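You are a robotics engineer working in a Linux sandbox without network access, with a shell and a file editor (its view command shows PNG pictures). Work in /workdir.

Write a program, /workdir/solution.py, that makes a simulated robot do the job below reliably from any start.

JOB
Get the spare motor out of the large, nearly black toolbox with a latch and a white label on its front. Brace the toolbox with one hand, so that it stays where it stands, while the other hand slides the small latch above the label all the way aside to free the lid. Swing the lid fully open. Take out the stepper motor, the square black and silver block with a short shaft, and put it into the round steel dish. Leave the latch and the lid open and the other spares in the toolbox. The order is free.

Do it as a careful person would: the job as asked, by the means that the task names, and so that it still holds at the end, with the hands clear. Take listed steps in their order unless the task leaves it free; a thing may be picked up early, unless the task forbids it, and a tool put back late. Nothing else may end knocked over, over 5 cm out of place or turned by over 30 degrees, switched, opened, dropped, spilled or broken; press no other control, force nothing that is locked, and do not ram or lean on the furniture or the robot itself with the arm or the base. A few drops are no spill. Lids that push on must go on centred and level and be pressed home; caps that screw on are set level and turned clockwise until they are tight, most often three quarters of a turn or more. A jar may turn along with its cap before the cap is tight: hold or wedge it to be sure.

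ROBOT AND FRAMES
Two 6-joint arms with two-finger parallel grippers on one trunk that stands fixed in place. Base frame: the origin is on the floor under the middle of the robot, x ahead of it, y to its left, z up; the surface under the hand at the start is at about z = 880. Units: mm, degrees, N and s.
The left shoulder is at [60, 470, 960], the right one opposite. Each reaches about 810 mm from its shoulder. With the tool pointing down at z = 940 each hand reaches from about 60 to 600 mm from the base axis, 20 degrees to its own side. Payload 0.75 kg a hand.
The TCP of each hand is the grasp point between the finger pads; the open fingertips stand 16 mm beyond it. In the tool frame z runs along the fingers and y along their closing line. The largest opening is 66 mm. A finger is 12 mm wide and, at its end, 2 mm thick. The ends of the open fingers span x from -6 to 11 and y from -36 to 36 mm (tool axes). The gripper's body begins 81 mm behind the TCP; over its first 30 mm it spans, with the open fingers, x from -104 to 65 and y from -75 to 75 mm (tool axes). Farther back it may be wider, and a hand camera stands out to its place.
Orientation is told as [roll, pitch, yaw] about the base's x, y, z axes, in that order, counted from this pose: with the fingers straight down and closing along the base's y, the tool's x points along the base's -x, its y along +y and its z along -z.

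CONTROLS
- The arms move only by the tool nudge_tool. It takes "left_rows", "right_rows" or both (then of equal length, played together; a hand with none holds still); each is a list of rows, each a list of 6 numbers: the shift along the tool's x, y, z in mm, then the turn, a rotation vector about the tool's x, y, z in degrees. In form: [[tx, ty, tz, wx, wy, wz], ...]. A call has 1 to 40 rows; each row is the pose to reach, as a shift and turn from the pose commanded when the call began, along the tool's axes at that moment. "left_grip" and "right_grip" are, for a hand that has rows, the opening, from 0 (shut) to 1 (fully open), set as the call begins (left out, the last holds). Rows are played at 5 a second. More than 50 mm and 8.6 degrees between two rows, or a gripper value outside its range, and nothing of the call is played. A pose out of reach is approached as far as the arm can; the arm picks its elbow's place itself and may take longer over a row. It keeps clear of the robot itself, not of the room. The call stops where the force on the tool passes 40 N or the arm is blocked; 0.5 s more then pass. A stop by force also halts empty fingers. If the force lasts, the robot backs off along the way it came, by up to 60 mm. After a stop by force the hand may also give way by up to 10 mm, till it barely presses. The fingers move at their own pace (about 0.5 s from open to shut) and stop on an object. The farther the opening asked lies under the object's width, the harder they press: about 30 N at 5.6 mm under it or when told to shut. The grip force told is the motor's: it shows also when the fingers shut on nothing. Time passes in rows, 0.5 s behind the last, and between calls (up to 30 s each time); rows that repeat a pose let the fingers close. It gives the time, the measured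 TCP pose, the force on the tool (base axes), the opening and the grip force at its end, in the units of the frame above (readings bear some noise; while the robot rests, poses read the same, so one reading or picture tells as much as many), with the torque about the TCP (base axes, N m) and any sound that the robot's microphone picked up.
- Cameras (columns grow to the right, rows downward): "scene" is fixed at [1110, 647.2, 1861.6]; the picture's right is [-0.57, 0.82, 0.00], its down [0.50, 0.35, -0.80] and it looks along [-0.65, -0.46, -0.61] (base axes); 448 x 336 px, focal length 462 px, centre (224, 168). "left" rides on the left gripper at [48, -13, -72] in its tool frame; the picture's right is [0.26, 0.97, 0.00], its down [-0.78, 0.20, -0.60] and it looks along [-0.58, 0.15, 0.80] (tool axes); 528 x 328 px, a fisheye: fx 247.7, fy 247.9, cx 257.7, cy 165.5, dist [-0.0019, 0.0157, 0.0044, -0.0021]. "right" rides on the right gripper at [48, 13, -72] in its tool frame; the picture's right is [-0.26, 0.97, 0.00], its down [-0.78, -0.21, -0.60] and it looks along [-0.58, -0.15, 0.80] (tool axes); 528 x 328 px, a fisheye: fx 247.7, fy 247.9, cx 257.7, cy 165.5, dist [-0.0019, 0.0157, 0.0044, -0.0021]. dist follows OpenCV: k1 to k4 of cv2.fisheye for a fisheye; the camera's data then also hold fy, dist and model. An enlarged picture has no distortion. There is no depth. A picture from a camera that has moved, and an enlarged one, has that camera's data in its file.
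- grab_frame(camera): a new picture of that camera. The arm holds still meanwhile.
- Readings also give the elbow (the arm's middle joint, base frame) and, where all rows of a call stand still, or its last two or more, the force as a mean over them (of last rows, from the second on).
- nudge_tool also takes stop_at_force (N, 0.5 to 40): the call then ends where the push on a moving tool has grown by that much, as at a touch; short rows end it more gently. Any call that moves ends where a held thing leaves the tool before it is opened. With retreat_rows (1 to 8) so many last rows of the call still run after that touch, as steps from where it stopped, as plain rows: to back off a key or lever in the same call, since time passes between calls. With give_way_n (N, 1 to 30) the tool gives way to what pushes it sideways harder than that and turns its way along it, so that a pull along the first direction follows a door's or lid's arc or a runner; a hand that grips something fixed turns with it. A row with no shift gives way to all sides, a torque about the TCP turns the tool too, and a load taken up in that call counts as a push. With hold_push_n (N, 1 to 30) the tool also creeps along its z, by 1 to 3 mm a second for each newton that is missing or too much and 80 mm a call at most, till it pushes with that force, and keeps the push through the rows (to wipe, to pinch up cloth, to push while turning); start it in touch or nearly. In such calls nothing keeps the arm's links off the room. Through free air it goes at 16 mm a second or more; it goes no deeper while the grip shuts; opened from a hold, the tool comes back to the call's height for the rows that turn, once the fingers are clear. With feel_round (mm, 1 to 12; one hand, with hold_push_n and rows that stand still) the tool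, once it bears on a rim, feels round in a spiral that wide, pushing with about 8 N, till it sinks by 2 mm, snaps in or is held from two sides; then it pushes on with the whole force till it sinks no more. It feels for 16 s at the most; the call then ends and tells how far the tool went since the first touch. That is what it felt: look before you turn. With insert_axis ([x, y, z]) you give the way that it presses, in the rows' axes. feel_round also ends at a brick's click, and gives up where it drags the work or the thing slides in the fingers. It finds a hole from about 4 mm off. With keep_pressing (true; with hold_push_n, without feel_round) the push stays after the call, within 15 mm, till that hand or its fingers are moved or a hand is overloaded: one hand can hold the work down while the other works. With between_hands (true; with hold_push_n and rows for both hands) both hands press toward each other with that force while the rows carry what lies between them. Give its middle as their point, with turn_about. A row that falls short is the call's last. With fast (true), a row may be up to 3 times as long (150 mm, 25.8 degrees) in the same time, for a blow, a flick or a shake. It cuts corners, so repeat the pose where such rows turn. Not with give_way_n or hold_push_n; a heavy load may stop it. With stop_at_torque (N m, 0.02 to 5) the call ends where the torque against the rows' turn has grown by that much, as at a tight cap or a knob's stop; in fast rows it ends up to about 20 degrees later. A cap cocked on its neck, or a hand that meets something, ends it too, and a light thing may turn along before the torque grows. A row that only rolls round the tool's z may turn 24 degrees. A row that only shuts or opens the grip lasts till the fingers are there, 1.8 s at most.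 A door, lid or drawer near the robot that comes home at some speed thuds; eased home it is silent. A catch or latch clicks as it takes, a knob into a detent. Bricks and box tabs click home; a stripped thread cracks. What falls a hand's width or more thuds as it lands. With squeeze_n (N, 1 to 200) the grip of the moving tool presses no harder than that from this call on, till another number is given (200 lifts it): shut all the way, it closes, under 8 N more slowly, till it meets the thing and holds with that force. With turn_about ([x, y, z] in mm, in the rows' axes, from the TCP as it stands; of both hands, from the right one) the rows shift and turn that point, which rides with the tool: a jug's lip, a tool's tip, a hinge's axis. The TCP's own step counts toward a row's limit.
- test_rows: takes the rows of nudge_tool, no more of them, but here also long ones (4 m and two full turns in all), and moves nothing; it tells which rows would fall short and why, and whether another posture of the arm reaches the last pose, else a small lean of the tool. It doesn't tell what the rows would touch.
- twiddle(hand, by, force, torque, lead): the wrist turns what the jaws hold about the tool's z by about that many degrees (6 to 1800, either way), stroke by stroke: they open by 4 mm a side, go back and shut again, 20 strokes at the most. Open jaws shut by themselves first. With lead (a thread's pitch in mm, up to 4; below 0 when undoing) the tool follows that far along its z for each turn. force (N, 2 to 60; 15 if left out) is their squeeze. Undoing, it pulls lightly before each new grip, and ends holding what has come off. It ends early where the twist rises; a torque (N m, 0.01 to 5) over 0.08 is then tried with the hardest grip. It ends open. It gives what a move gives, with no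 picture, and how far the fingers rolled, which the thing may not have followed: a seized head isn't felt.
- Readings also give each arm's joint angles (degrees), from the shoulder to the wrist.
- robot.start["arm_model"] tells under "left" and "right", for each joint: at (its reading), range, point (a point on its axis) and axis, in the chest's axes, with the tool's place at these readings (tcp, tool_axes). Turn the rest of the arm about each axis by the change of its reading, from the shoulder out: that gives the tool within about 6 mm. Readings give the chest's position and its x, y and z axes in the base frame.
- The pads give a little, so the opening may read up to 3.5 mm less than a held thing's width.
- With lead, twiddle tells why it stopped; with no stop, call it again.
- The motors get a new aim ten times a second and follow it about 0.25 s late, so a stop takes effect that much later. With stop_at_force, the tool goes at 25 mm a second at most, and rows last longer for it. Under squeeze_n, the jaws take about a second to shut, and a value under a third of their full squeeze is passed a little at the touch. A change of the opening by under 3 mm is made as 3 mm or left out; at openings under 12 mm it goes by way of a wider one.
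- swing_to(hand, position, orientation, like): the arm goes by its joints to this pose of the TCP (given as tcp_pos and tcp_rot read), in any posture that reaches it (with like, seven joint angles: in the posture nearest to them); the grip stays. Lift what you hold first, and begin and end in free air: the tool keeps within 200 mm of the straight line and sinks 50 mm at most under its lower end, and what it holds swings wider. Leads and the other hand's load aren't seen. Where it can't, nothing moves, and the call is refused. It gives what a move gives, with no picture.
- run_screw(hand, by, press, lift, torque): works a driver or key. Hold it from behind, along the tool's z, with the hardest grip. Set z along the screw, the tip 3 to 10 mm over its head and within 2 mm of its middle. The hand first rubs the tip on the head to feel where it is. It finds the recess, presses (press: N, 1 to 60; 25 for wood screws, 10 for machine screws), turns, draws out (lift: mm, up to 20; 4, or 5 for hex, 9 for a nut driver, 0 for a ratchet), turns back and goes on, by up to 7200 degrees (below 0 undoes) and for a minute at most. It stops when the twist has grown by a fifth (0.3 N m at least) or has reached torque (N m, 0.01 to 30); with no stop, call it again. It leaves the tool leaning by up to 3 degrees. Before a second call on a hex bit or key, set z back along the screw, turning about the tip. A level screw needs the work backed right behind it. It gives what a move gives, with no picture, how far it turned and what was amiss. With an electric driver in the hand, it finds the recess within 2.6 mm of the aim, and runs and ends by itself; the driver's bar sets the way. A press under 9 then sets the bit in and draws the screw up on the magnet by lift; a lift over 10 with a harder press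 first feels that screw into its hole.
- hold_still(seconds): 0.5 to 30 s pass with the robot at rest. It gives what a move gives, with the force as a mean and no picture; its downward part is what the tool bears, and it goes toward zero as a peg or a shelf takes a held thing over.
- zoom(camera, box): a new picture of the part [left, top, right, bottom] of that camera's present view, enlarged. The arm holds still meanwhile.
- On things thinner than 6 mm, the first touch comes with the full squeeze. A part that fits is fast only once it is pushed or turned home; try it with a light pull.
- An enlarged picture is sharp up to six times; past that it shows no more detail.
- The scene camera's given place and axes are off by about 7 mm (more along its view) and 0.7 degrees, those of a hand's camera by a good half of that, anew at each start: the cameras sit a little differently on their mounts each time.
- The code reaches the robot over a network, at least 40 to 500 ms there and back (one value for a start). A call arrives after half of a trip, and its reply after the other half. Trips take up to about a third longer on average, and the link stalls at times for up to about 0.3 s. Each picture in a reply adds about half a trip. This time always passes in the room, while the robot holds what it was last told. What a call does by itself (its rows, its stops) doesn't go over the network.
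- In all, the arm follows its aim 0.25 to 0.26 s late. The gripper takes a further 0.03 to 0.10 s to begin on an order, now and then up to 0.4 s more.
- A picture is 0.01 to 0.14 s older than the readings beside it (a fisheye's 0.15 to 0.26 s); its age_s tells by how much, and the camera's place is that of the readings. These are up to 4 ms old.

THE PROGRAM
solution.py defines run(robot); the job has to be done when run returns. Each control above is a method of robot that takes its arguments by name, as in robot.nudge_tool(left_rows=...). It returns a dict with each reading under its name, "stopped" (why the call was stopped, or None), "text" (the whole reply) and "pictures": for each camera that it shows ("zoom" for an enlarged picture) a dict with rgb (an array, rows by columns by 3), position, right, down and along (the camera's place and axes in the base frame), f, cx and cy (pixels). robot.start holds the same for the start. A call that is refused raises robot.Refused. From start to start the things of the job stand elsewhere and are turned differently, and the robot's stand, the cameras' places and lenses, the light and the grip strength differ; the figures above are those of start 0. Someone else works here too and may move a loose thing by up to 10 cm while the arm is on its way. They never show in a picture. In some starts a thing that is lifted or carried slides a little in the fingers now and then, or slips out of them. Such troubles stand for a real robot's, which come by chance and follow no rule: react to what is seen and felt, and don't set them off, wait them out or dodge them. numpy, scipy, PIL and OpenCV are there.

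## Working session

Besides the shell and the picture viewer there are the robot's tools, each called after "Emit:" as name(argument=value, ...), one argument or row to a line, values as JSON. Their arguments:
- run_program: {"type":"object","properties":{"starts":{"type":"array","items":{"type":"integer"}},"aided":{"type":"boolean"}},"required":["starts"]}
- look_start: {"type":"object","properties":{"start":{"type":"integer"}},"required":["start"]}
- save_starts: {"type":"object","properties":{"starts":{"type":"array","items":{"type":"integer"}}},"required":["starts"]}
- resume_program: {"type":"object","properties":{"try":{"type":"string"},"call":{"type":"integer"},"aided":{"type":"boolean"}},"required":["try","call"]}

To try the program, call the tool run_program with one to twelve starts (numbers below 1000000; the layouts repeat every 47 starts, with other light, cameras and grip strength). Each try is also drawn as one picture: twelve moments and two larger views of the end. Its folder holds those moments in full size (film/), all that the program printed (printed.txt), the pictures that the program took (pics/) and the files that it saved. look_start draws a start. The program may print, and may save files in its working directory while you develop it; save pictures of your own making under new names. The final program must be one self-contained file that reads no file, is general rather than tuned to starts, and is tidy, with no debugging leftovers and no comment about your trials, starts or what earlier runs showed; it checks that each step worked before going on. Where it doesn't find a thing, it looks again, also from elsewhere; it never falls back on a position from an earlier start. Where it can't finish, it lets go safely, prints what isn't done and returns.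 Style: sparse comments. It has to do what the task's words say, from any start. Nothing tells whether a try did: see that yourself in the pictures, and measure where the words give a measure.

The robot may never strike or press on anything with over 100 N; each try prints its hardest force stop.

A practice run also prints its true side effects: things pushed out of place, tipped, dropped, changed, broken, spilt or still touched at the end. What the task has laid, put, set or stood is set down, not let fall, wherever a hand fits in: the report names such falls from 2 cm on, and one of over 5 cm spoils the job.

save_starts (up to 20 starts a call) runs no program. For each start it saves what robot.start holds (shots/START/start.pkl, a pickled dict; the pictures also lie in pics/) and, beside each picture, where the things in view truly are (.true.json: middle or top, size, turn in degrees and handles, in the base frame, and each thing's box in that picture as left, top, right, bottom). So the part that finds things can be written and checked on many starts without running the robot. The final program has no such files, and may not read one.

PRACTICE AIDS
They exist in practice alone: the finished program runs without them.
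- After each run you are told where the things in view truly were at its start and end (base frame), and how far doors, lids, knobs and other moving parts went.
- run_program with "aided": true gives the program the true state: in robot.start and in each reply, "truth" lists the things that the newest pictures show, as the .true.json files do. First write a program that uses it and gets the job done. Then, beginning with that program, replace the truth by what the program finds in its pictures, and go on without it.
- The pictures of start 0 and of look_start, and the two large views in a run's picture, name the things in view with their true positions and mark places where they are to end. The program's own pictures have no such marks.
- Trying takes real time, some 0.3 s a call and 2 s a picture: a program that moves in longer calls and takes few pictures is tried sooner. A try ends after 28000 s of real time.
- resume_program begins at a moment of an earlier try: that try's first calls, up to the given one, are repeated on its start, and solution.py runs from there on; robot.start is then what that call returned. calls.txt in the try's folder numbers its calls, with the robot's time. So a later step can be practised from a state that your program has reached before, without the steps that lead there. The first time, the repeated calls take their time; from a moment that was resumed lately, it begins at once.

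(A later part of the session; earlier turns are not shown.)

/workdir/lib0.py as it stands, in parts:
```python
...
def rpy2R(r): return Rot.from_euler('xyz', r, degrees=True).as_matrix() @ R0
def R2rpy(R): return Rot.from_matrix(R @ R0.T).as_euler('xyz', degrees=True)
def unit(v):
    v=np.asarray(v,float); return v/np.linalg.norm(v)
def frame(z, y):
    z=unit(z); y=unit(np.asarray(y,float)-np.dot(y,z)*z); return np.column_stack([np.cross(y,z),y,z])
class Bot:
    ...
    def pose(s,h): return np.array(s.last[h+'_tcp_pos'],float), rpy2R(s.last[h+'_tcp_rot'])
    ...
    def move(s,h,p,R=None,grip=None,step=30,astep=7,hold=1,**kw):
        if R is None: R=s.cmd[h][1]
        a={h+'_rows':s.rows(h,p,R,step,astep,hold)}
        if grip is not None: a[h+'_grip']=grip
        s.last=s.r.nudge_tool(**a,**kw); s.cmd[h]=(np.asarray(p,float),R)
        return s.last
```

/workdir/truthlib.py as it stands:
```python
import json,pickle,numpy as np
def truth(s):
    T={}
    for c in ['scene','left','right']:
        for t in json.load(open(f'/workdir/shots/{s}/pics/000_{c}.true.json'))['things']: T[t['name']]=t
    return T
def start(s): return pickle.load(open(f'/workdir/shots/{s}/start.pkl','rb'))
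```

View /workdir/v/a.png

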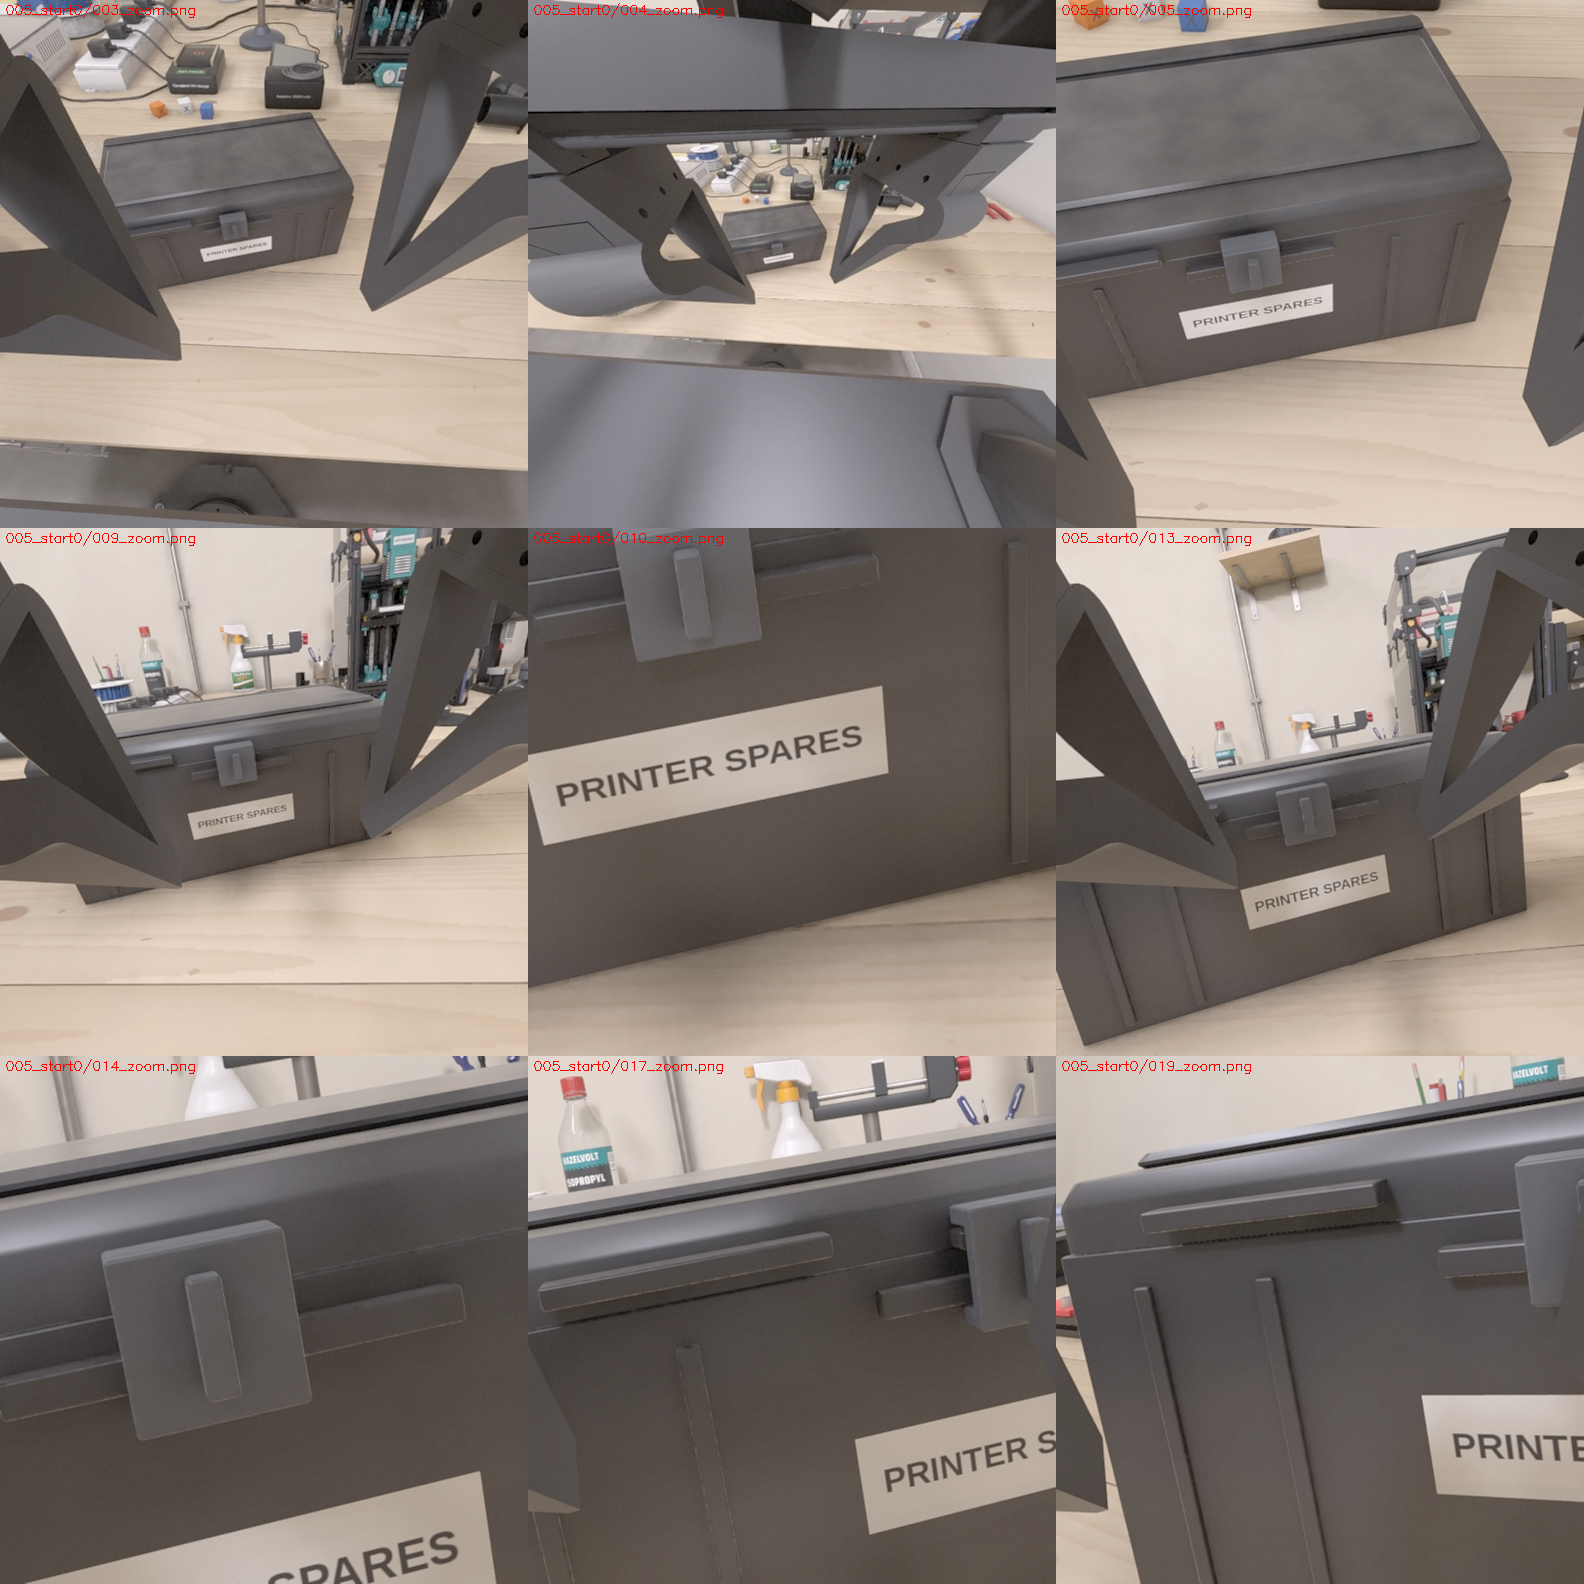

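View /workdir/v/b.png

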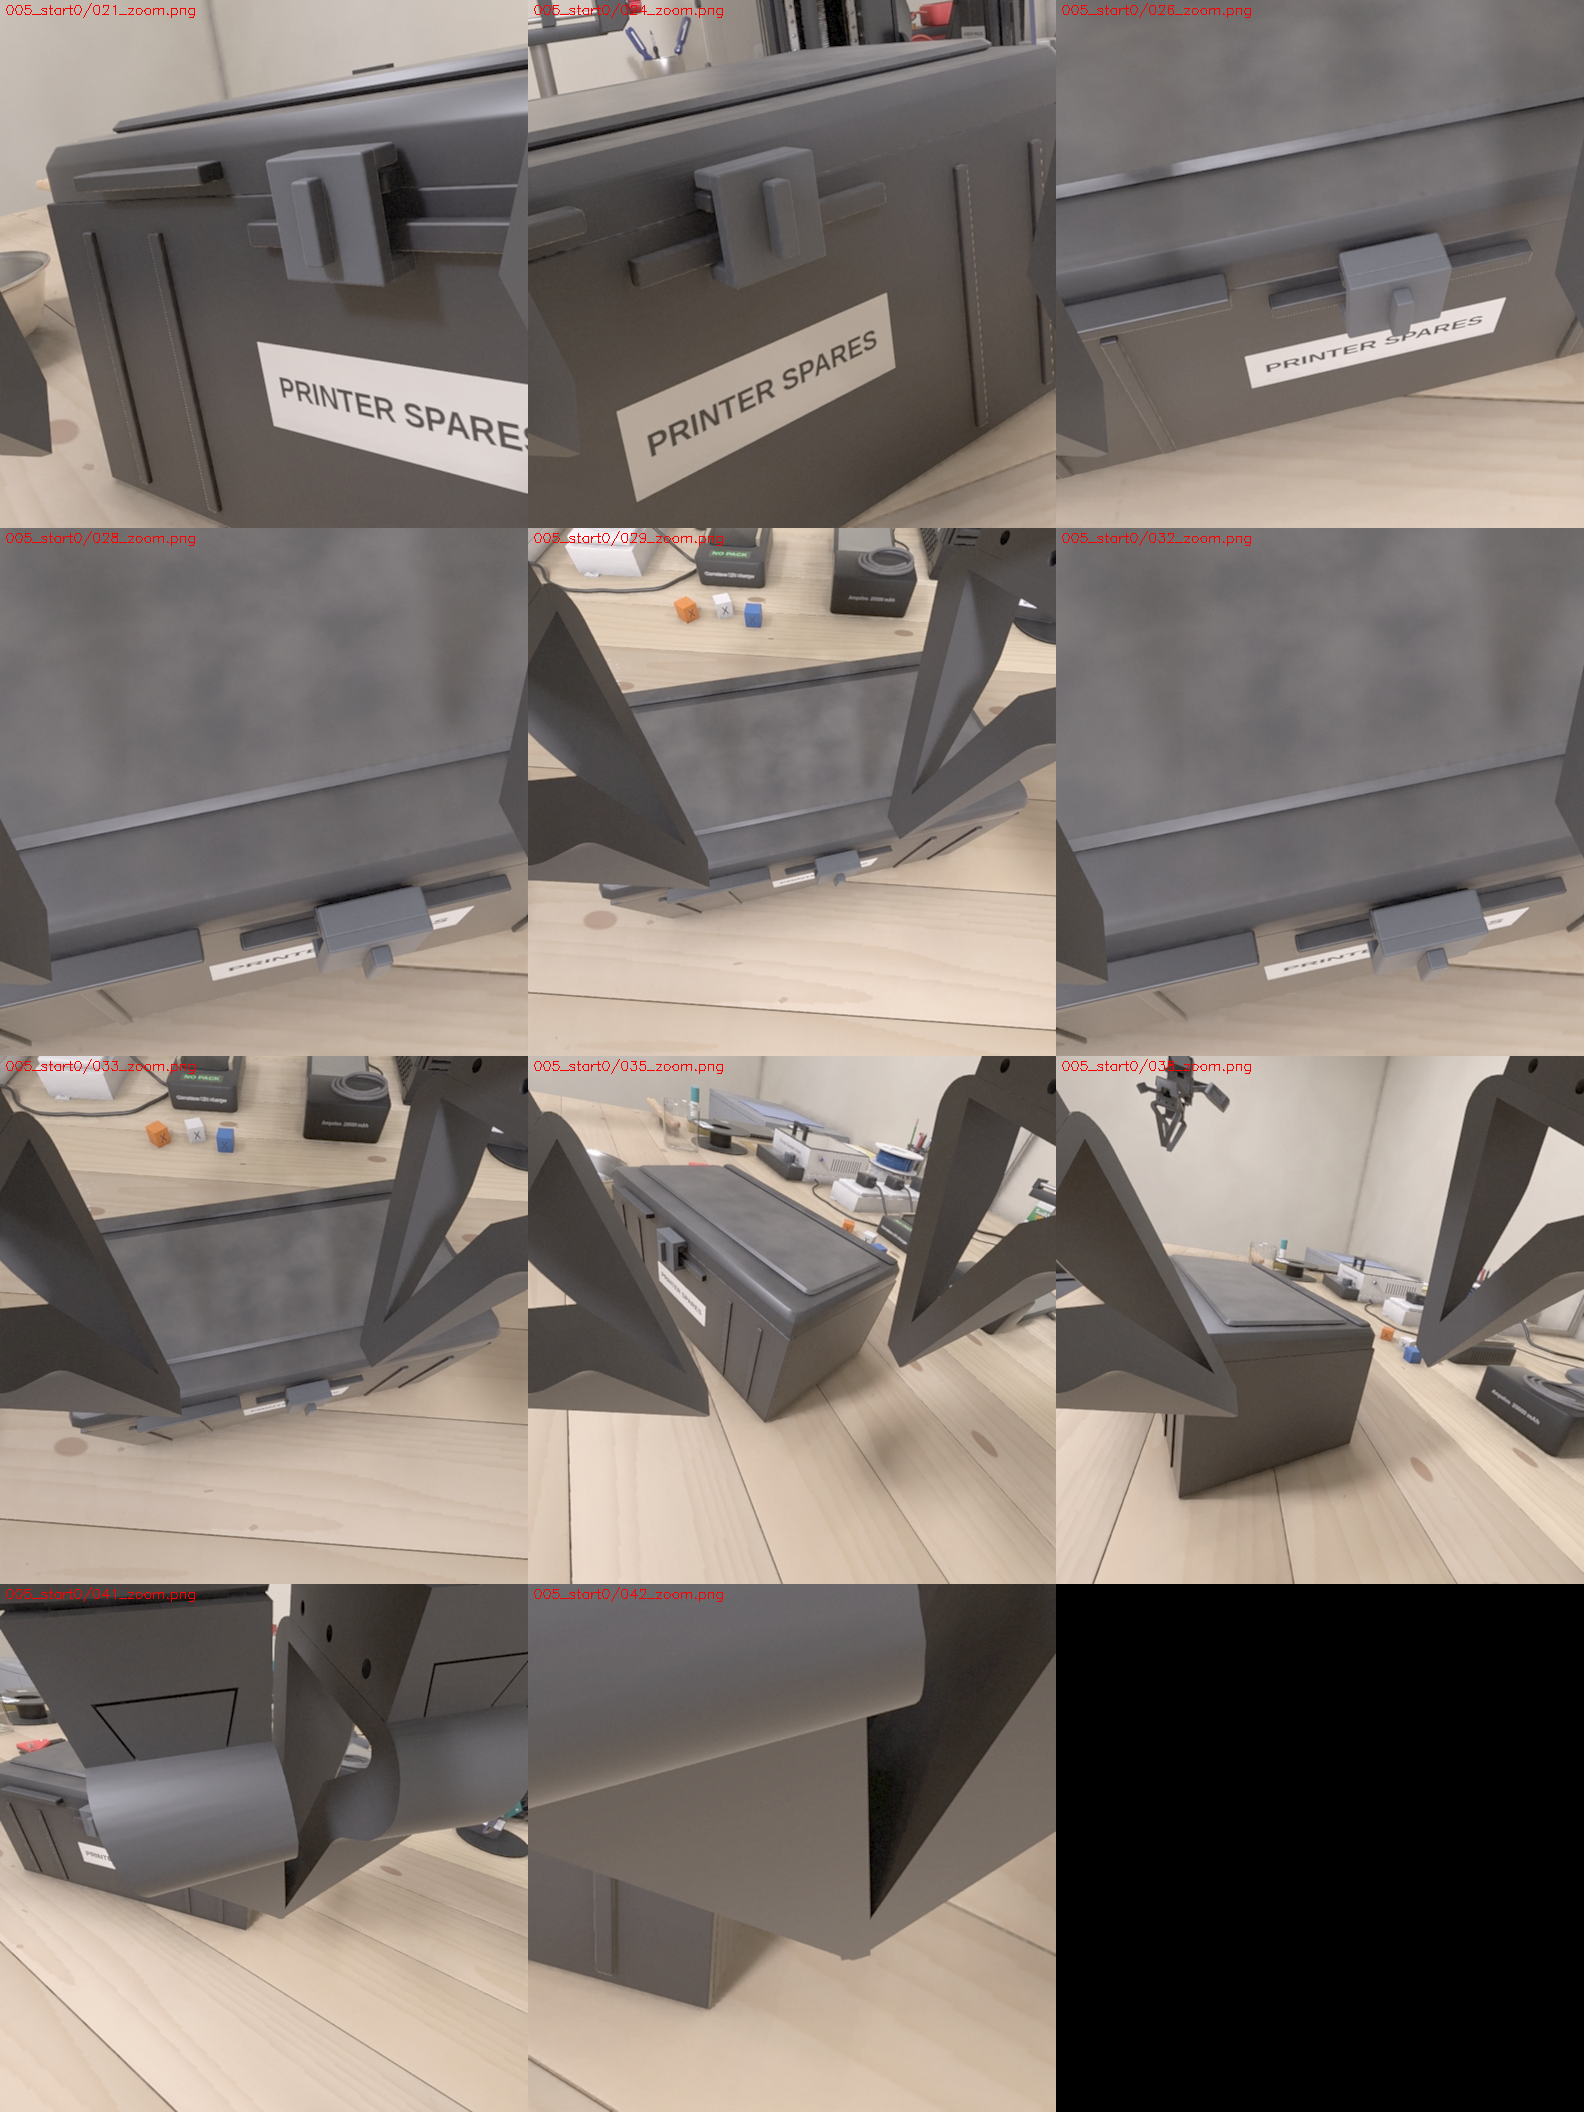

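```bash
cd /workdir; cat > ba.py <<'E'
import json,numpy as np,cv2
from scipy.optimize import least_squares
from scipy.spatial.transform import Rotation as Rot
np.set_printoptions(suppress=True,precision=2,linewidth=160)
D='runs/005_start0/pics/'
offa={3:(0,0),4:(528,0),5:(1056,0),9:(0,528),10:(528,528),13:(1056,528),14:(0,1056),17:(528,1056),19:(1056,1056),
 21:(0,0),24:(528,0),26:(1056,0),28:(0,528),29:(528,528),32:(1056,528),33:(0,1056),35:(528,1056),38:(1056,1056),41:(0,1584)}
obs={
3:dict(lTL=(200,248),lTR=(271,236),lBR=(271,249),lBL=(204,262),fbR=(337,254),ftR=(353,196)),
5:dict(lTL=(1179,312),lTR=(1332,284),lBR=(1333,311),lBL=(1187,339),fbR=(1476,320),ftR=(1510,199),kBL=(1229,293),kBR=(1281,283),lipRb=(1160,262),railR=(1333,254),panFR=(1480,140),panBR=(1426,38)),
9:dict(lTL=(188,814),lTR=(293,793),lBR=(295,819),lBL=(193,840),fbL=(86,904),kBL=(221,787),kBR=(258,780),kTL=(214,747),kTR=(253,741)),
10:dict(lTR=(882,686),lBR=(888,772),lBL=(543,845),kBL=(638,662),kBR=(761,638),railR=(879,580),railL=(538,643),ribBL=(688,640),ribBR=(711,636)),
13:dict(lTL=(1240,890),lTR=(1385,855),lBR=(1390,891),lBL=(1250,929),fbL=(1084,1045),fbR=(1526,909),kTL=(1276,792),kTR=(1329,783),kBL=(1286,847),kBR=(1336,834),railR=(1379,812),railL=(1249,839)),
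14:dict(lTR=(481,1471),kTL=(101,1253),kTR=(283,1229),kBL=(138,1440),kBR=(312,1402),railR=(465,1317),railL=(2,1421),ribBL=(209,1402),ribBR=(241,1395),ribTL=(185,1277),ribTR=(222,1272)),
17:dict(lTL=(855,1440),lBL=(869,1534),lipLt=(538,1291),lipLb=(541,1311),lipRt=(831,1238),lipRb=(833,1256),railL=(884,1319),kTL=(963,1208),kBL=(983,1331)),
19:dict(lTL=(1422,1395),lBL=(1437,1493),lipLt=(1141,1214),lipLb=(1143,1232),lipRt=(1376,1180),lipRb=(1378,1202),ftL=(1062,1257),railL=(1441,1275),kTL=(1514,1163),kBL=(1535,1305)),
21:dict(lTL=(257,342),lBL=(273,426),ftL=(48,204),fbL=(112,477),lipLt=(74,177),lipLb=(77,191),lipRt=(199,164),lipRb=(201,182),kTL=(266,157),kTR=(366,148),kBL=(287,279),kBR=(385,286),ribTL=(292,181),ribTR=(309,178),ribBL=(305,266),ribBR=(323,266),railL=(250,246),kTRb=(395,143),lipRbb=(220,180)),
24:dict(lTL=(616,411),lTR=(888,292),lBR=(896,366),lBL=(637,502),kTL=(709,170),kTR=(812,151),kBL=(737,290),kBR=(826,255),railR=(886,202),railL=(637,287),lipRt=(585,212),lipRb=(587,232)),
26:dict(lTL=(1244,357),lTR=(1506,297),lBR=(1494,334),lBL=(1252,388),kTL=(1342,268),kTR=(1451,248),kBL=(1350,338),kBR=(1442,318),lipRt=(1228,293),lipRb=(1229,301),kTRb=(1438,233),railR=(1531,261),railL=(1272,318)),
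35:dict(fbR=(766,1421),ftR=(794,1339),bbR=(862,1351),btR=(897,1275),lTR=(703,1305),lBR=(705,1327),lTL=(659,1267),lBL=(661,1291),panFR=(812,1293),panBR=(877,1266),kBR=(677,1270)),
38:dict(fbR=(1180,1498),bbR=(1351,1443),btR=(1374,1348),panFR=(1228,1324),panBR=(1350,1325)),
}
C=np.array([454.,-78,880]);B=Rot.from_euler('z',-73.9,degrees=True).as_matrix()
cams={}
for k in obs:
    j=json.load(open(D+'%03d_zoom.json'%k))
    R=B.T@np.column_stack([j['right'],j['down'],j['along']]);cams[k]=(B.T@(np.array(j['position'])-C),Rot.from_matrix(R).as_matrix(),j['f'],j['cx'],j['cy'])
init=dict(lTL=(-35,-63,50),lTR=(35,-63,50),lBR=(35,-63,32),lBL=(-35,-63,32),fbL=(-115,-63,0),fbR=(115,-63,0),ftL=(-115,-63,88),ftR=(115,-63,88),bbR=(115,67,0),btR=(115,67,88),
kTL=(-12,-75,98),kTR=(12,-75,98),kBL=(-12,-75,72),kBR=(12,-75,72),kTRb=(12,-64,98),railR=(38,-67,78),railL=(-28,-67,78),ribTL=(-2,-80,94),ribTR=(2,-80,94),ribBL=(-2,-80,76),ribBR=(2,-80,76),
lipLt=(-85,-72,96),lipLb=(-85,-72,92),lipRt=(-35,-72,96),lipRb=(-35,-72,92),lipRbb=(-35,-63,92),panFR=(100,-48,106),panBR=(100,52,106))
names=list(init);ks=list(obs)
def res(x):
    P=dict(zip(names,x[:3*len(names)].reshape(-1,3)));c=x[3*len(names):].reshape(-1,6);r=[]
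    for k,d in zip(ks,c):
        p,R,f,cx,cy=cams[k];R=Rot.from_rotvec(d[3:],degrees=True).as_matrix()@R;p=p+d[:3]
        for n,(u,v) in obs[k].items():
            u=528-(u-offa[k][0]);v=528-(v-offa[k][1])
            q=R.T@(P[n]-p);r+=[cx+f*q[0]/q[2]-u,cy+f*q[1]/q[2]-v]
        r+=list(d[:3]/50)+list(d[3:]/20)
    for n in names: r+=list((P[n]-init[n])/50)
    for n in['fbL','fbR','ftL','ftR']: r+=list((P[n]-init[n])*5)
    for n in['lTL','lTR','lBL','lBR']: r+=[(P[n][1]+63.2)*5]
    for n in['bbR','btR']: r+=[(P[n][0]-115)*5,(P[n][2]-init[n][2])*5]
    return np.array(r)
x0=np.r_[np.array([init[n] for n in names],float).ravel(),np.zeros(6*len(ks))]
s=least_squares(res,x0,loss='soft_l1')
print(np.sqrt(np.mean(s.fun**2)))
for n,p in zip(names,s.x[:3*len(names)].reshape(-1,3)): print(n,p)
for k,d in zip(ks,s.x[3*len(names):].reshape(-1,6)):
    p,R,*_=cams[k];print(k,B@d[:3],B@d[3:],'cam',R.T@d[3:])
E
python3 ba.py
```

```text
1.1787924109364765
lTL [-35.15 -63.16  53.52]
lTR [ 35.77 -63.24  53.65]
lBR [ 35.49 -63.29  33.6 ]
lBL [-35.38 -63.18  33.17]
fbL [-115.11  -63.07    0.11]
fbR [114.96 -62.9    0.1 ]
ftL [-114.97  -62.94   87.81]
ftR [115.09 -63.01  87.94]
bbR [115.03  68.39  -0.01]
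btR [114.99  66.16  88.02]
kTL [-10.59 -71.87  96.19]
kTR [ 12.17 -72.86  95.37]
kBL [-10.37 -74.11  72.99]
kBR [ 11.76 -73.84  72.8 ]
kTRb [ 12.06 -65.08  94.81]
railR [ 35.69 -67.    77.33]
railL [-26.7  -66.98  77.21]
ribTL [ -1.22 -77.19  92.22]
ribTR [  3.16 -77.72  92.14]
ribBL [ -1.28 -78.01  76.98]
ribBR [  2.68 -77.84  76.93]
lipLt [-86.03 -68.61  95.32]
lipLb [-86.34 -68.66  91.74]
lipRt [-34.64 -69.4   95.08]
lipRb [-34.92 -69.33  91.55]
lipRbb [-35.47 -63.75  90.77]
panFR [105.97 -42.87 105.03]
panBR [108.41  41.7  103.67]
3 [-6.68 -4.23  4.88] [ 1.55 -0.14  1.76] cam [-0.2   2.29 -0.49]
5 [ 0.31 -8.83 10.53] [2.09 1.5  2.54] cam [ 1.42  3.23 -0.78]
9 [-0.7  -4.68  4.7 ] [0.47 0.66 1.52] cam [ 0.78  1.53 -0.15]
10 [-2.15 -4.11  7.56] [0.41 1.19 1.17] cam [ 1.28  1.15 -0.02]
13 [-3.41 -2.2   5.19] [-0.26  0.47 -0.23] cam [ 0.44 -0.34 -0.17]
14 [-2.98 -4.28  5.44] [-0.06  0.5   0.54] cam [ 0.59  0.44 -0.08]
17 [-3.92 -2.48  7.47] [-0.16  1.29  0.09] cam [ 1.3  -0.13 -0.01]
19 [-1.57 -3.61  7.04] [ 0.72  0.54 -0.26] cam [-0.09 -0.07  0.93]
21 [-0.8  -3.47  6.18] [ 1.66 -0.25 -0.07] cam [-1.55  0.32  0.56]
24 [-4.68 -1.8   7.62] [-0.1   1.72  0.83] cam [ 1.69  0.4  -0.81]
26 [-2.21 -3.85  7.74] [2.12 0.2  1.84] cam [ 0.13  2.8  -0.18]
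35 [-7.21 -1.84  1.92] [2.1  0.41 0.25] cam [-1.62  0.8   1.18]
38 [-4.89 -3.54  5.11] [ 1.49 -0.85  0.23] cam [-1.69 -0.2  -0.3 ]
```

```bash
cd /workdir; cat >> lib0.py <<'E'
SH={'left':np.array([60.,470,960]),'right':np.array([60.,-470,960])}
SG={'left':-1,'right':1}
L1=math.hypot(60,300);A1=math.atan2(60,300);L2=300.;L3=200.
def Rz(a): c,s=math.cos(a),math.sin(a); return np.array([[c,-s,0],[s,c,0],[0,0,1]])
def Ry(a): c,s=math.cos(a),math.sin(a); return np.array([[c,0,s],[0,1,0],[-s,0,c]])
def fk(h,q):
    q=np.radians(q);s=SG[h]
    Ra=Rz(s*q[0]);e=SH[h]+Ra@Ry(q[1]+A1)@[0,0,L1];Rb=Ra@Ry(q[1]+q[2]);w=e+Rb[:,2]*L2
    R=Rb@Rz(s*q[3])@Ry(q[4])@Rz(s*q[5]);return w+L3*R[:,2],R
def ik(h,p,R,flip=False):
    s=SG[h];w=p-L3*R[:,2]-SH[h];a=math.atan2(w[1],w[0]);r=math.hypot(w[0],w[1]);d=np.linalg.norm(w)
    c=(d*d-L1*L1-L2*L2)/(2*L1*L2)
    if abs(c)>1: return None
    b=math.acos(c);t=math.atan2(r,w[2])-math.atan2(L2*math.sin(b),L1+L2*c)
    M=(Rz(a)@Ry(t+b)).T@R
    q4=math.acos(np.clip(M[2,2],-1,1));k=-1 if flip else 1
    return np.degrees([s*a,t-A1,b+A1,s*math.atan2(k*M[1,2],k*M[0,2]),k*q4,s*math.atan2(k*M[2,1],-k*M[2,0])])
def q6(r,h): q=r[h+'_joint angles']; return np.array(q[:2]+q[3:])
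E
cat > ex3.py <<'E'
import pickle
def run(robot):
    b=Bot(robot); h='right'
    p=robot.start['pictures']['scene']
    def px(P):
        d=P-p['position']; z=d@p['along']; return p['cx']+p['f']*d@p['right']/z, p['cy']+p['f']*d@p['down']/z
    P=np.array([420,-130,1120.]); v=unit(P-p['position']); rt=unit(np.cross(v,[0,0,1.])); dn=np.cross(v,rt)
    log=[]
    def shot(R,name):
        q=ik(h,P,R); print(name,q)
        try: r=robot.swing_to(hand=h,position=list(P),orientation=list(R2rpy(R)))
        except robot.Refused as e: print('refused',e); return
        b.last=r; b.cmd[h]=(P,R); print(r['text'])
        u,w=px(P-90*R[:,2]); robot.zoom(camera='scene',box=[u-66,w-50,u+66,w+50])
        u,w=px(P-30*R[:,2]); robot.zoom(camera='scene',box=[u-37,w-28,u+37,w+28])
    z=unit(0.8*dn+0.6*rt*np.sign(rt@(P-SH[h])))
    shot(frame(z,v),'side'); shot(frame(z,-v),'side2'); shot(frame(z,np.cross(z,v)),'face'); shot(frame(z,-np.cross(z,v)),'face2')
    b.move(h,*b.cmd[h],grip=0,hold=4)
    u,w=px(P-30*z); robot.zoom(camera='scene',box=[u-37,w-28,u+37,w+28])
    b.move(h,*b.cmd[h],grip=1,hold=4)
    P0=np.array([380,-300,1080.]);R=frame([0.5,0.4,-0.8],[-0.6,0.8,0])
    b.last=robot.swing_to(hand=h,position=list(P0),orientation=list(R2rpy(R))); b.cmd[h]=(P0,R)
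    rng=np.random.default_rng(0)
    for i in range(12):
        while True:
            P1=np.array([rng.uniform(280,600),rng.uniform(-480,-250),rng.uniform(1000,1100)])
            az=math.atan2(P1[1]+470,P1[0]-60)+rng.uniform(-.6,.6);d=np.radians(rng.uniform(45,85))
            R1=frame([math.cos(az)*math.cos(d),math.sin(az)*math.cos(d),-math.sin(d)],[-math.sin(az),math.cos(az),0])
            q=ik(h,P1,R1)
            if q is not None and q[2]>25 and 25<q[4]<118 and P1[0]<540: break
        b.move(h,P1,R1); log.append((q,q6(b.last,h),b.last[h+'_ft_force'],b.pose(h)[0]-P1))
        ax=np.eye(3)[i%3]
        for k in [2,4,6,9,12,16,12,9,6,3,0,-4]:
            b.move(h,P1+k*ax,R1,hold=0); log.append((ik(h,P1+k*ax,R1),q6(b.last,h),b.last[h+'_ft_force'],b.pose(h)[0]-P1-k*ax))
    pickle.dump(log,open('log3.pkl','wb'))
E
cat lib0.py ex3.py > solution.py; python3 - <<'E'
from lib0 import *
from truthlib import *
for s in [0,27,35]:
    d=start(s)
    for h in SH:
        p,R=fk(h,q6(d,h));print(p.round(1),d[h+'_tcp_pos'],R2rpy(R).round(1),d[h+'_tcp_rot'],ik(h,np.array(d[h+'_tcp_pos']),rpy2R(d[h+'_tcp_rot'])).round(1))
print(fk('right',[40.0, 2.1, 117.8, 46.8, 29.4, -66.4]))
for s in range(60):
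    p=start(s)['pictures']['scene'];d=np.array([420,-130,1170.])-p['position'];z=d@p['along'];print(s,p['position'],round(z),round(p['cx']+p['f']*d@p['right']/z), round(p['cy']+p['f']*d@p['down']/z),p['f'])
E
```

```text
[ 300.9  469.9 1157.7] [300.4, 469.9, 1158.2] [0.1 0.5 0. ] [0.1, 0.4, 0.1] [ 1.000e-01 -1.930e+01  9.080e+01 -1.000e-01  1.089e+02  2.000e-01]
[ 300.8 -470.8 1158.7] [300.6, -470.5, 1158.5] [-0.1  0.3 -0.2] [-0.1, 0.3, -0.2] [-0.000e+00 -1.930e+01  9.080e+01 -1.000e-01  1.089e+02  1.000e-01]
[ 284.6  211.7 1213.3] [284.4, 212.0, 1213.6] [0.4 0.3 0. ] [0.4, 0.3, 0.0] [ 49.    6.   51.5  -0.  123.1  49. ]
[ 300.9 -470.4 1157.7] [300.6, -470.0, 1158.3] [0.  0.5 0.1] [0.0, 0.4, 0.1] [ 0.000e+00 -1.930e+01  9.080e+01 -0.000e+00  1.089e+02 -1.000e-01]
[ 246.7  153.  1211.3] [246.6, 153.6, 1211.8] [ 0.5  0.3 -0.1] [0.6, 0.3, 0.0] [ 5.950e+01  1.260e+01  4.240e+01 -1.000e-01  1.257e+02  5.950e+01]
[ 300.9 -470.3 1157.7] [300.4, -470.1, 1157.9] [-0.1  0.5 -0.1] [-0.1, 0.4, -0.2] [ 1.000e-01 -1.930e+01  9.090e+01 -1.000e-01  1.089e+02  2.000e-01]
(array([ 357.61926005, -126.83889202,  962.93212703]), array([[-0.23699017, -0.94622598,  0.22020909],
       [-0.68582329,  0.32348773,  0.65192185],
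       [-0.68810033,  0.00347455, -0.72560723]]))
0 [1110.   647.2 1861.6] 1223 133 144 461.6
1 [ 869.6  489.  1749.5] 942 153 114 461.6
2 [  19.8 -472.5 1853.9] 839 333 192 461.6
3 [ 831.9 1146.2 1744.4] 1447 200 115 461.6
4 [ 746.4  279.6 1850.7] 828 122 171 368.3
5 [ 567.3  620.1 1787.8] 951 186 63 429.4
6 [ 871.4  298.1 1877.7] 917 129 157 405.2
7 [  -2.7  469.2 1871. ] 982 198 80 357.9
8 [ 236.7  654.3 1761. ] 975 222 87 362.6
9 [ 788.2  622.9 1657.6] 928 120 92 426.3
10 [ 308.   832.9 1661.2] 1048 221 85 303.1
11 [ 977.5  237.5 1731.4] 840 114 149 400.3
12 [   6.4  525.7 1846. ] 997 201 56 447.5
13 [ 828.4  305.5 1854.1] 874 107 166 415.0
14 [-155.6  563.5 1621.5] 993 276 113 426.0
15 [ 820.5  856.2 1875.5] 1254 144 129 461.6
16 [ 550.2  642.4 1782.2] 961 145 97 401.9
17 [ 407.6  613.3 1810.4] 966 178 110 414.1
18 [ 554.6  666.2 1780.7] 983 193 66 432.5
19 [ 218.1  628.7 1788.3] 978 161 104 421.8
20 [-233.1  479.3 1706.3] 1027 208 103 398.2
21 [ 904.8 -477.6 1620.9] 746 247 174 399.1
22 [-241.7  552.9 1580.3] 1020 280 121 425.4
23 [ 724.8  676.8 1585.9] 917 105 103 449.1
24 [ 298.4  596.9 1847.9] 978 182 102 361.1
25 [-275.9 -288.9 1567.3] 783 361 155 461.6
26 [1092.3  822.3 1933.5] 1379 170 128 461.6
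27 [1074.4  298.1 1594.6] 873 142 134 446.7
28 [ 756.6  574.6 1734. ] 928 101 127 461.6
29 [1143.9  670.2 1879. ] 1266 136 141 461.6
30 [1065.5  700.  1862.4] 1229 124 146 461.6
31 [ 753.9  686.7 1739.1] 1029 148 112 461.6
32 [ 331.5  658.5 1843.5] 1023 172 99 461.6
33 [ 828.6  572.4 1785.8] 1008 164 134 461.6
34 [-411.4 1081.5 2124.3] 1741 237 119 461.6
35 [ 722.1  521.5 1656.5] 835 108 112 461.6
36 [ 958.9  448.1 1573.5] 844 92 145 411.1
37 [ 894.2  553.9 1617. ] 898 100 108 421.6
38 [ 656.1 -572.  1786.6] 793 251 183 453.1
39 [1279.1  350.2 1893.9] 1211 165 153 461.6
40 [ 145.6 1261.5 2000.8] 1629 185 118 461.6
41 [1062.8 -146.7 1652.1] 803 203 173 401.3
42 [ 678.3  757.1 1918.2] 1174 186 105 461.6
43 [-566.6 -375.5 1808.9] 1198 255 161 461.6
44 [  51.6  569.7 1760.3] 963 252 97 344.8
45 [-202.2 -574.8 1631.5] 882 284 156 388.0
46 [ 189.4  643.7 1838.6] 1037 231 99 461.6
47 [ -83.7 -679.8 1591.7] 846 294 154 450.1
48 [ 136.2  561.9 1807.5] 967 231 89 433.0
49 [ 801.2 -503.1 1703.4] 753 205 184 422.1
50 [ 972.5  569.7 1645. ] 986 152 120 387.6
51 [-153.7 -416.7 1829.1] 892 340 169 461.6
52 [ 601.7  657.5 1739.9] 962 176 71 453.7
53 [ 816.4  619.  1746.8] 1004 141 129 448.6
54 [ -86.   729.4 1562.4] 1049 227 95 353.6
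55 [ 330.   745.9 2155.6] 1314 209 119 461.6
56 [ 473.7  696.3 1717.3] 957 193 76 354.9
57 [ 263.3 1125.9 1848. ] 1411 221 85 438.2
58 [ 817.9  358.7 1833.6] 892 128 128 448.1
59 [ 509.1  531.8 1823.9] 880 89 94 431.4
```

Emit:
run_program(
  starts=[1],
)

```text
start 1: the program ran to its end; ended at 189 s after 172 calls; force stops 0; side effects: none; picture: runs/006_start1/film.png
truly, at the start (base frame, mm): spares case middle [512.0, -112.0, 924.0], turned 0.0 degrees; spares case latch middle [512.0, -183.0, 965.0], slid to 0.0 (shut 0.0, open 26.0); spares case lid middle [512.0, -110.0, 977.0], turned to -0.0 degrees (shut 0.0, open 96.0); steel parts dish middle [473.0, 213.0, 901.0], turned -2.0 degrees; glass wash jar middle [540.0, 470.0, 925.0], turned -90.0 degrees; wire brush middle [540.0, 690.0, 900.0], turned -87.0 degrees; frame corner middle [607.0, 300.0, 889.0], turned -90.0 degrees; empty spool middle [655.0, 535.0, 903.0], turned -82.0 degrees
truly, at the end (base frame, mm): spares case middle [512.0, -112.0, 924.0], turned 0.0 degrees; spares case latch middle [512.0, -183.0, 965.0], slid to 0.0 (shut 0.0, open 26.0); spares case lid middle [512.0, -110.0, 977.0], turned to -0.0 degrees (shut 0.0, open 96.0); steel parts dish middle [473.0, 213.0, 901.0], turned -2.0 degrees; braided cable middle [784.0, -217.0, 931.0]; printer door middle [743.0, -471.0, 1053.0], turned to 57.1 degrees (shut 0.0, open 100.0); power bank middle [782.0, -202.0, 904.0], turned -90.0 degrees; glass wash jar middle [540.0, 470.0, 925.0], turned -90.0 degrees; blue test cube middle [722.0, -52.0, 890.0], turned -90.0 degrees; nozzle box lid middle [778.0, -426.0, 894.0], turned -103.0 degrees; round rubber mat middle [760.0, -446.0, 882.0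], turned -90.0 degrees; nozzle box middle [778.0, -426.0, 891.0], turned -103.0 degrees; printer menu dial middle [827.0, -378.0, 907.0], turned to 0.0 degrees (shut 0.0, open 240.0); white test cube middle [738.0, -10.0, 890.0], turned -65.0 degrees; wire brush middle [540.0, 690.0, 900.0], turned -87.0 degrees; orange test cube middle [725.0, 35.0, 890.0], turned -40.0 degrees
truly, parts that move: spares case latch slides from 0 (shut) to 26 (open) mm: 0 at the start, 0 to 0 on the way, 0 at the end; spares case lid turns from 0 (shut) to 96 (open) degrees: -0 at the start, -0 to -0 on the way, -0 at the end; printer door turns from 0 (shut) to 100 (open) degrees: 57.1 at the start, 57.1 to 57.1 on the way, 57.1 at the end; printer menu dial turns from 0 (shut) to 240 (open) degrees: 0 at the start, 0 to 0 on the way, 0 at the end; bit case lid turns from 0 (shut) to 110 (open) degrees: -0 at the start, -0 to -0 on the way, -0 at the end; side camera turns from -40 (shut) to 40 (open) degrees: -0 at the start, -0 to -0 on the way, -0 at the end
r_force: 0.1
right_joint angles: [58.1, 5.7, 0.0, 86.8, -46.3, 61.4, -58.4]
right_elbow: [107.0, -394.0, 1252.9]
chest position: [-0.0, -0.1, 960.2]
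chest axes: [[1.0, 0.0, 0.0], [0.0, 1.0, 0.0], [0.0, 0.0, 1.0]]
side2 [ 58.24661713   5.05830406  86.84995665 -46.56935943  61.12620954
 121.26674757]
time_s: 6.3
left_tcp_pos: [300.4, 469.9, 1157.5]
left_tcp_rot: [-0.1, 0.5, -0.1]
left_ft_force: [0.3, 0.6, 0.7]
left_ft_torque: [0.01, 0.07, -0.05]
left_width: 66.0
left_gripper_force: 0.2
left_joint angles: [-0.1, -19.2, 0.0, 90.9, 0.1, 108.9, -0.2]
left_elbow: [17.0, 470.0, 1262.9]
right_tcp_pos: [420.2, -129.6, 1112.9]
right_tcp_rot: [44.7, -27.9, -61.0]
right_ft_force: [-1.5, -0.9, 1.4]
right_ft_torque: [-0.1, 0.04, -0.08]
right_width: 66.0
right_gripper_force: 0.0
right_joint angles: [58.2, 5.8, 0.0, 86.9, -46.3, 61.2, 121.0]
right_elbow: [107.0, -394.0, 1252.9]
chest position: [-0.0, -0.1, 960.2]
chest axes: [[1.0, 0.0, 0.0], [0.0, 1.0, 0.0], [0.0, 0.0, 1.0]]
face [ 58.24661713   5.05830406  86.84995665 -46.56935943  61.12620954
  31.26674757]
time_s: 9.2
left_tcp_pos: [300.4, 469.8, 1157.4]
left_tcp_rot: [-0.1, 0.5, -0.1]
left_ft_force: [-0.3, 0.8, 1.4]
left_ft_torque: [-0.01, 0.03, -0.06]
left_width: 66.0
left_gripper_force: 0.0
left_joint angles: [-0.1, -19.2, 0.0, 90.9, 0.1, 108.9, -0.2]
left_elbow: [17.0, 470.0, 1262.9]
right_tcp_pos: [420.3, -129.5, 1112.8]
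right_tcp_rot: [-36.4, -38.9, 53.3]
right_ft_force: [3.0, 2.7, 4.3]
right_ft_torque: [0.08, 0.13, -0.05]
right_width: 66.0
right_gripper_force: 0.1
right_joint angles: [58.2, 5.8, 0.0, 87.0, -46.4, 61.2, 31.7]
right_elbow: [106.8, -394.0, 1252.2]
chest position: [-0.0, -0.1, 960.2]
chest axes: [[1.0, 0.0, 0.0], [0.0, 1.0, 0.0], [0.0, 0.0, 1.0]]
face2 [  58.24661713    5.05830406   86.84995665  -46.56935943   61.12620954
 -148.73325243]
time_s: 13.2
left_tcp_pos: [300.4, 469.7, 1157.4]
left_tcp_rot: [-0.1, 0.5, -0.1]
left_ft_force: [0.0, 1.2, 1.2]
left_ft_torque: [0.01, 0.01, -0.03]
left_width: 66.0
left_gripper_force: 0.0
left_joint angles: [0.0, -19.2, 0.0, 90.9, 0.1, 108.9, -0.2]
left_elbow: [17.9, 470.1, 1262.9]
right_tcp_pos: [420.4, -129.4, 1112.1]
right_tcp_rot: [36.4, 38.7, -126.7]
right_ft_force: [1.7, 4.5, 4.0]
right_ft_torque: [-0.26, 0.03, -0.33]
right_width: 66.0
right_gripper_force: 0.0
right_joint angles: [58.2, 5.8, 0.0, 87.1, -46.4, 61.1, -148.3]
right_elbow: [106.8, -394.0, 1252.2]
chest position: [-0.0, -0.1, 960.2]
chest axes: [[1.0, 0.0, 0.0], [0.0, 1.0, 0.0], [0.0, 0.0, 1.0]]
```

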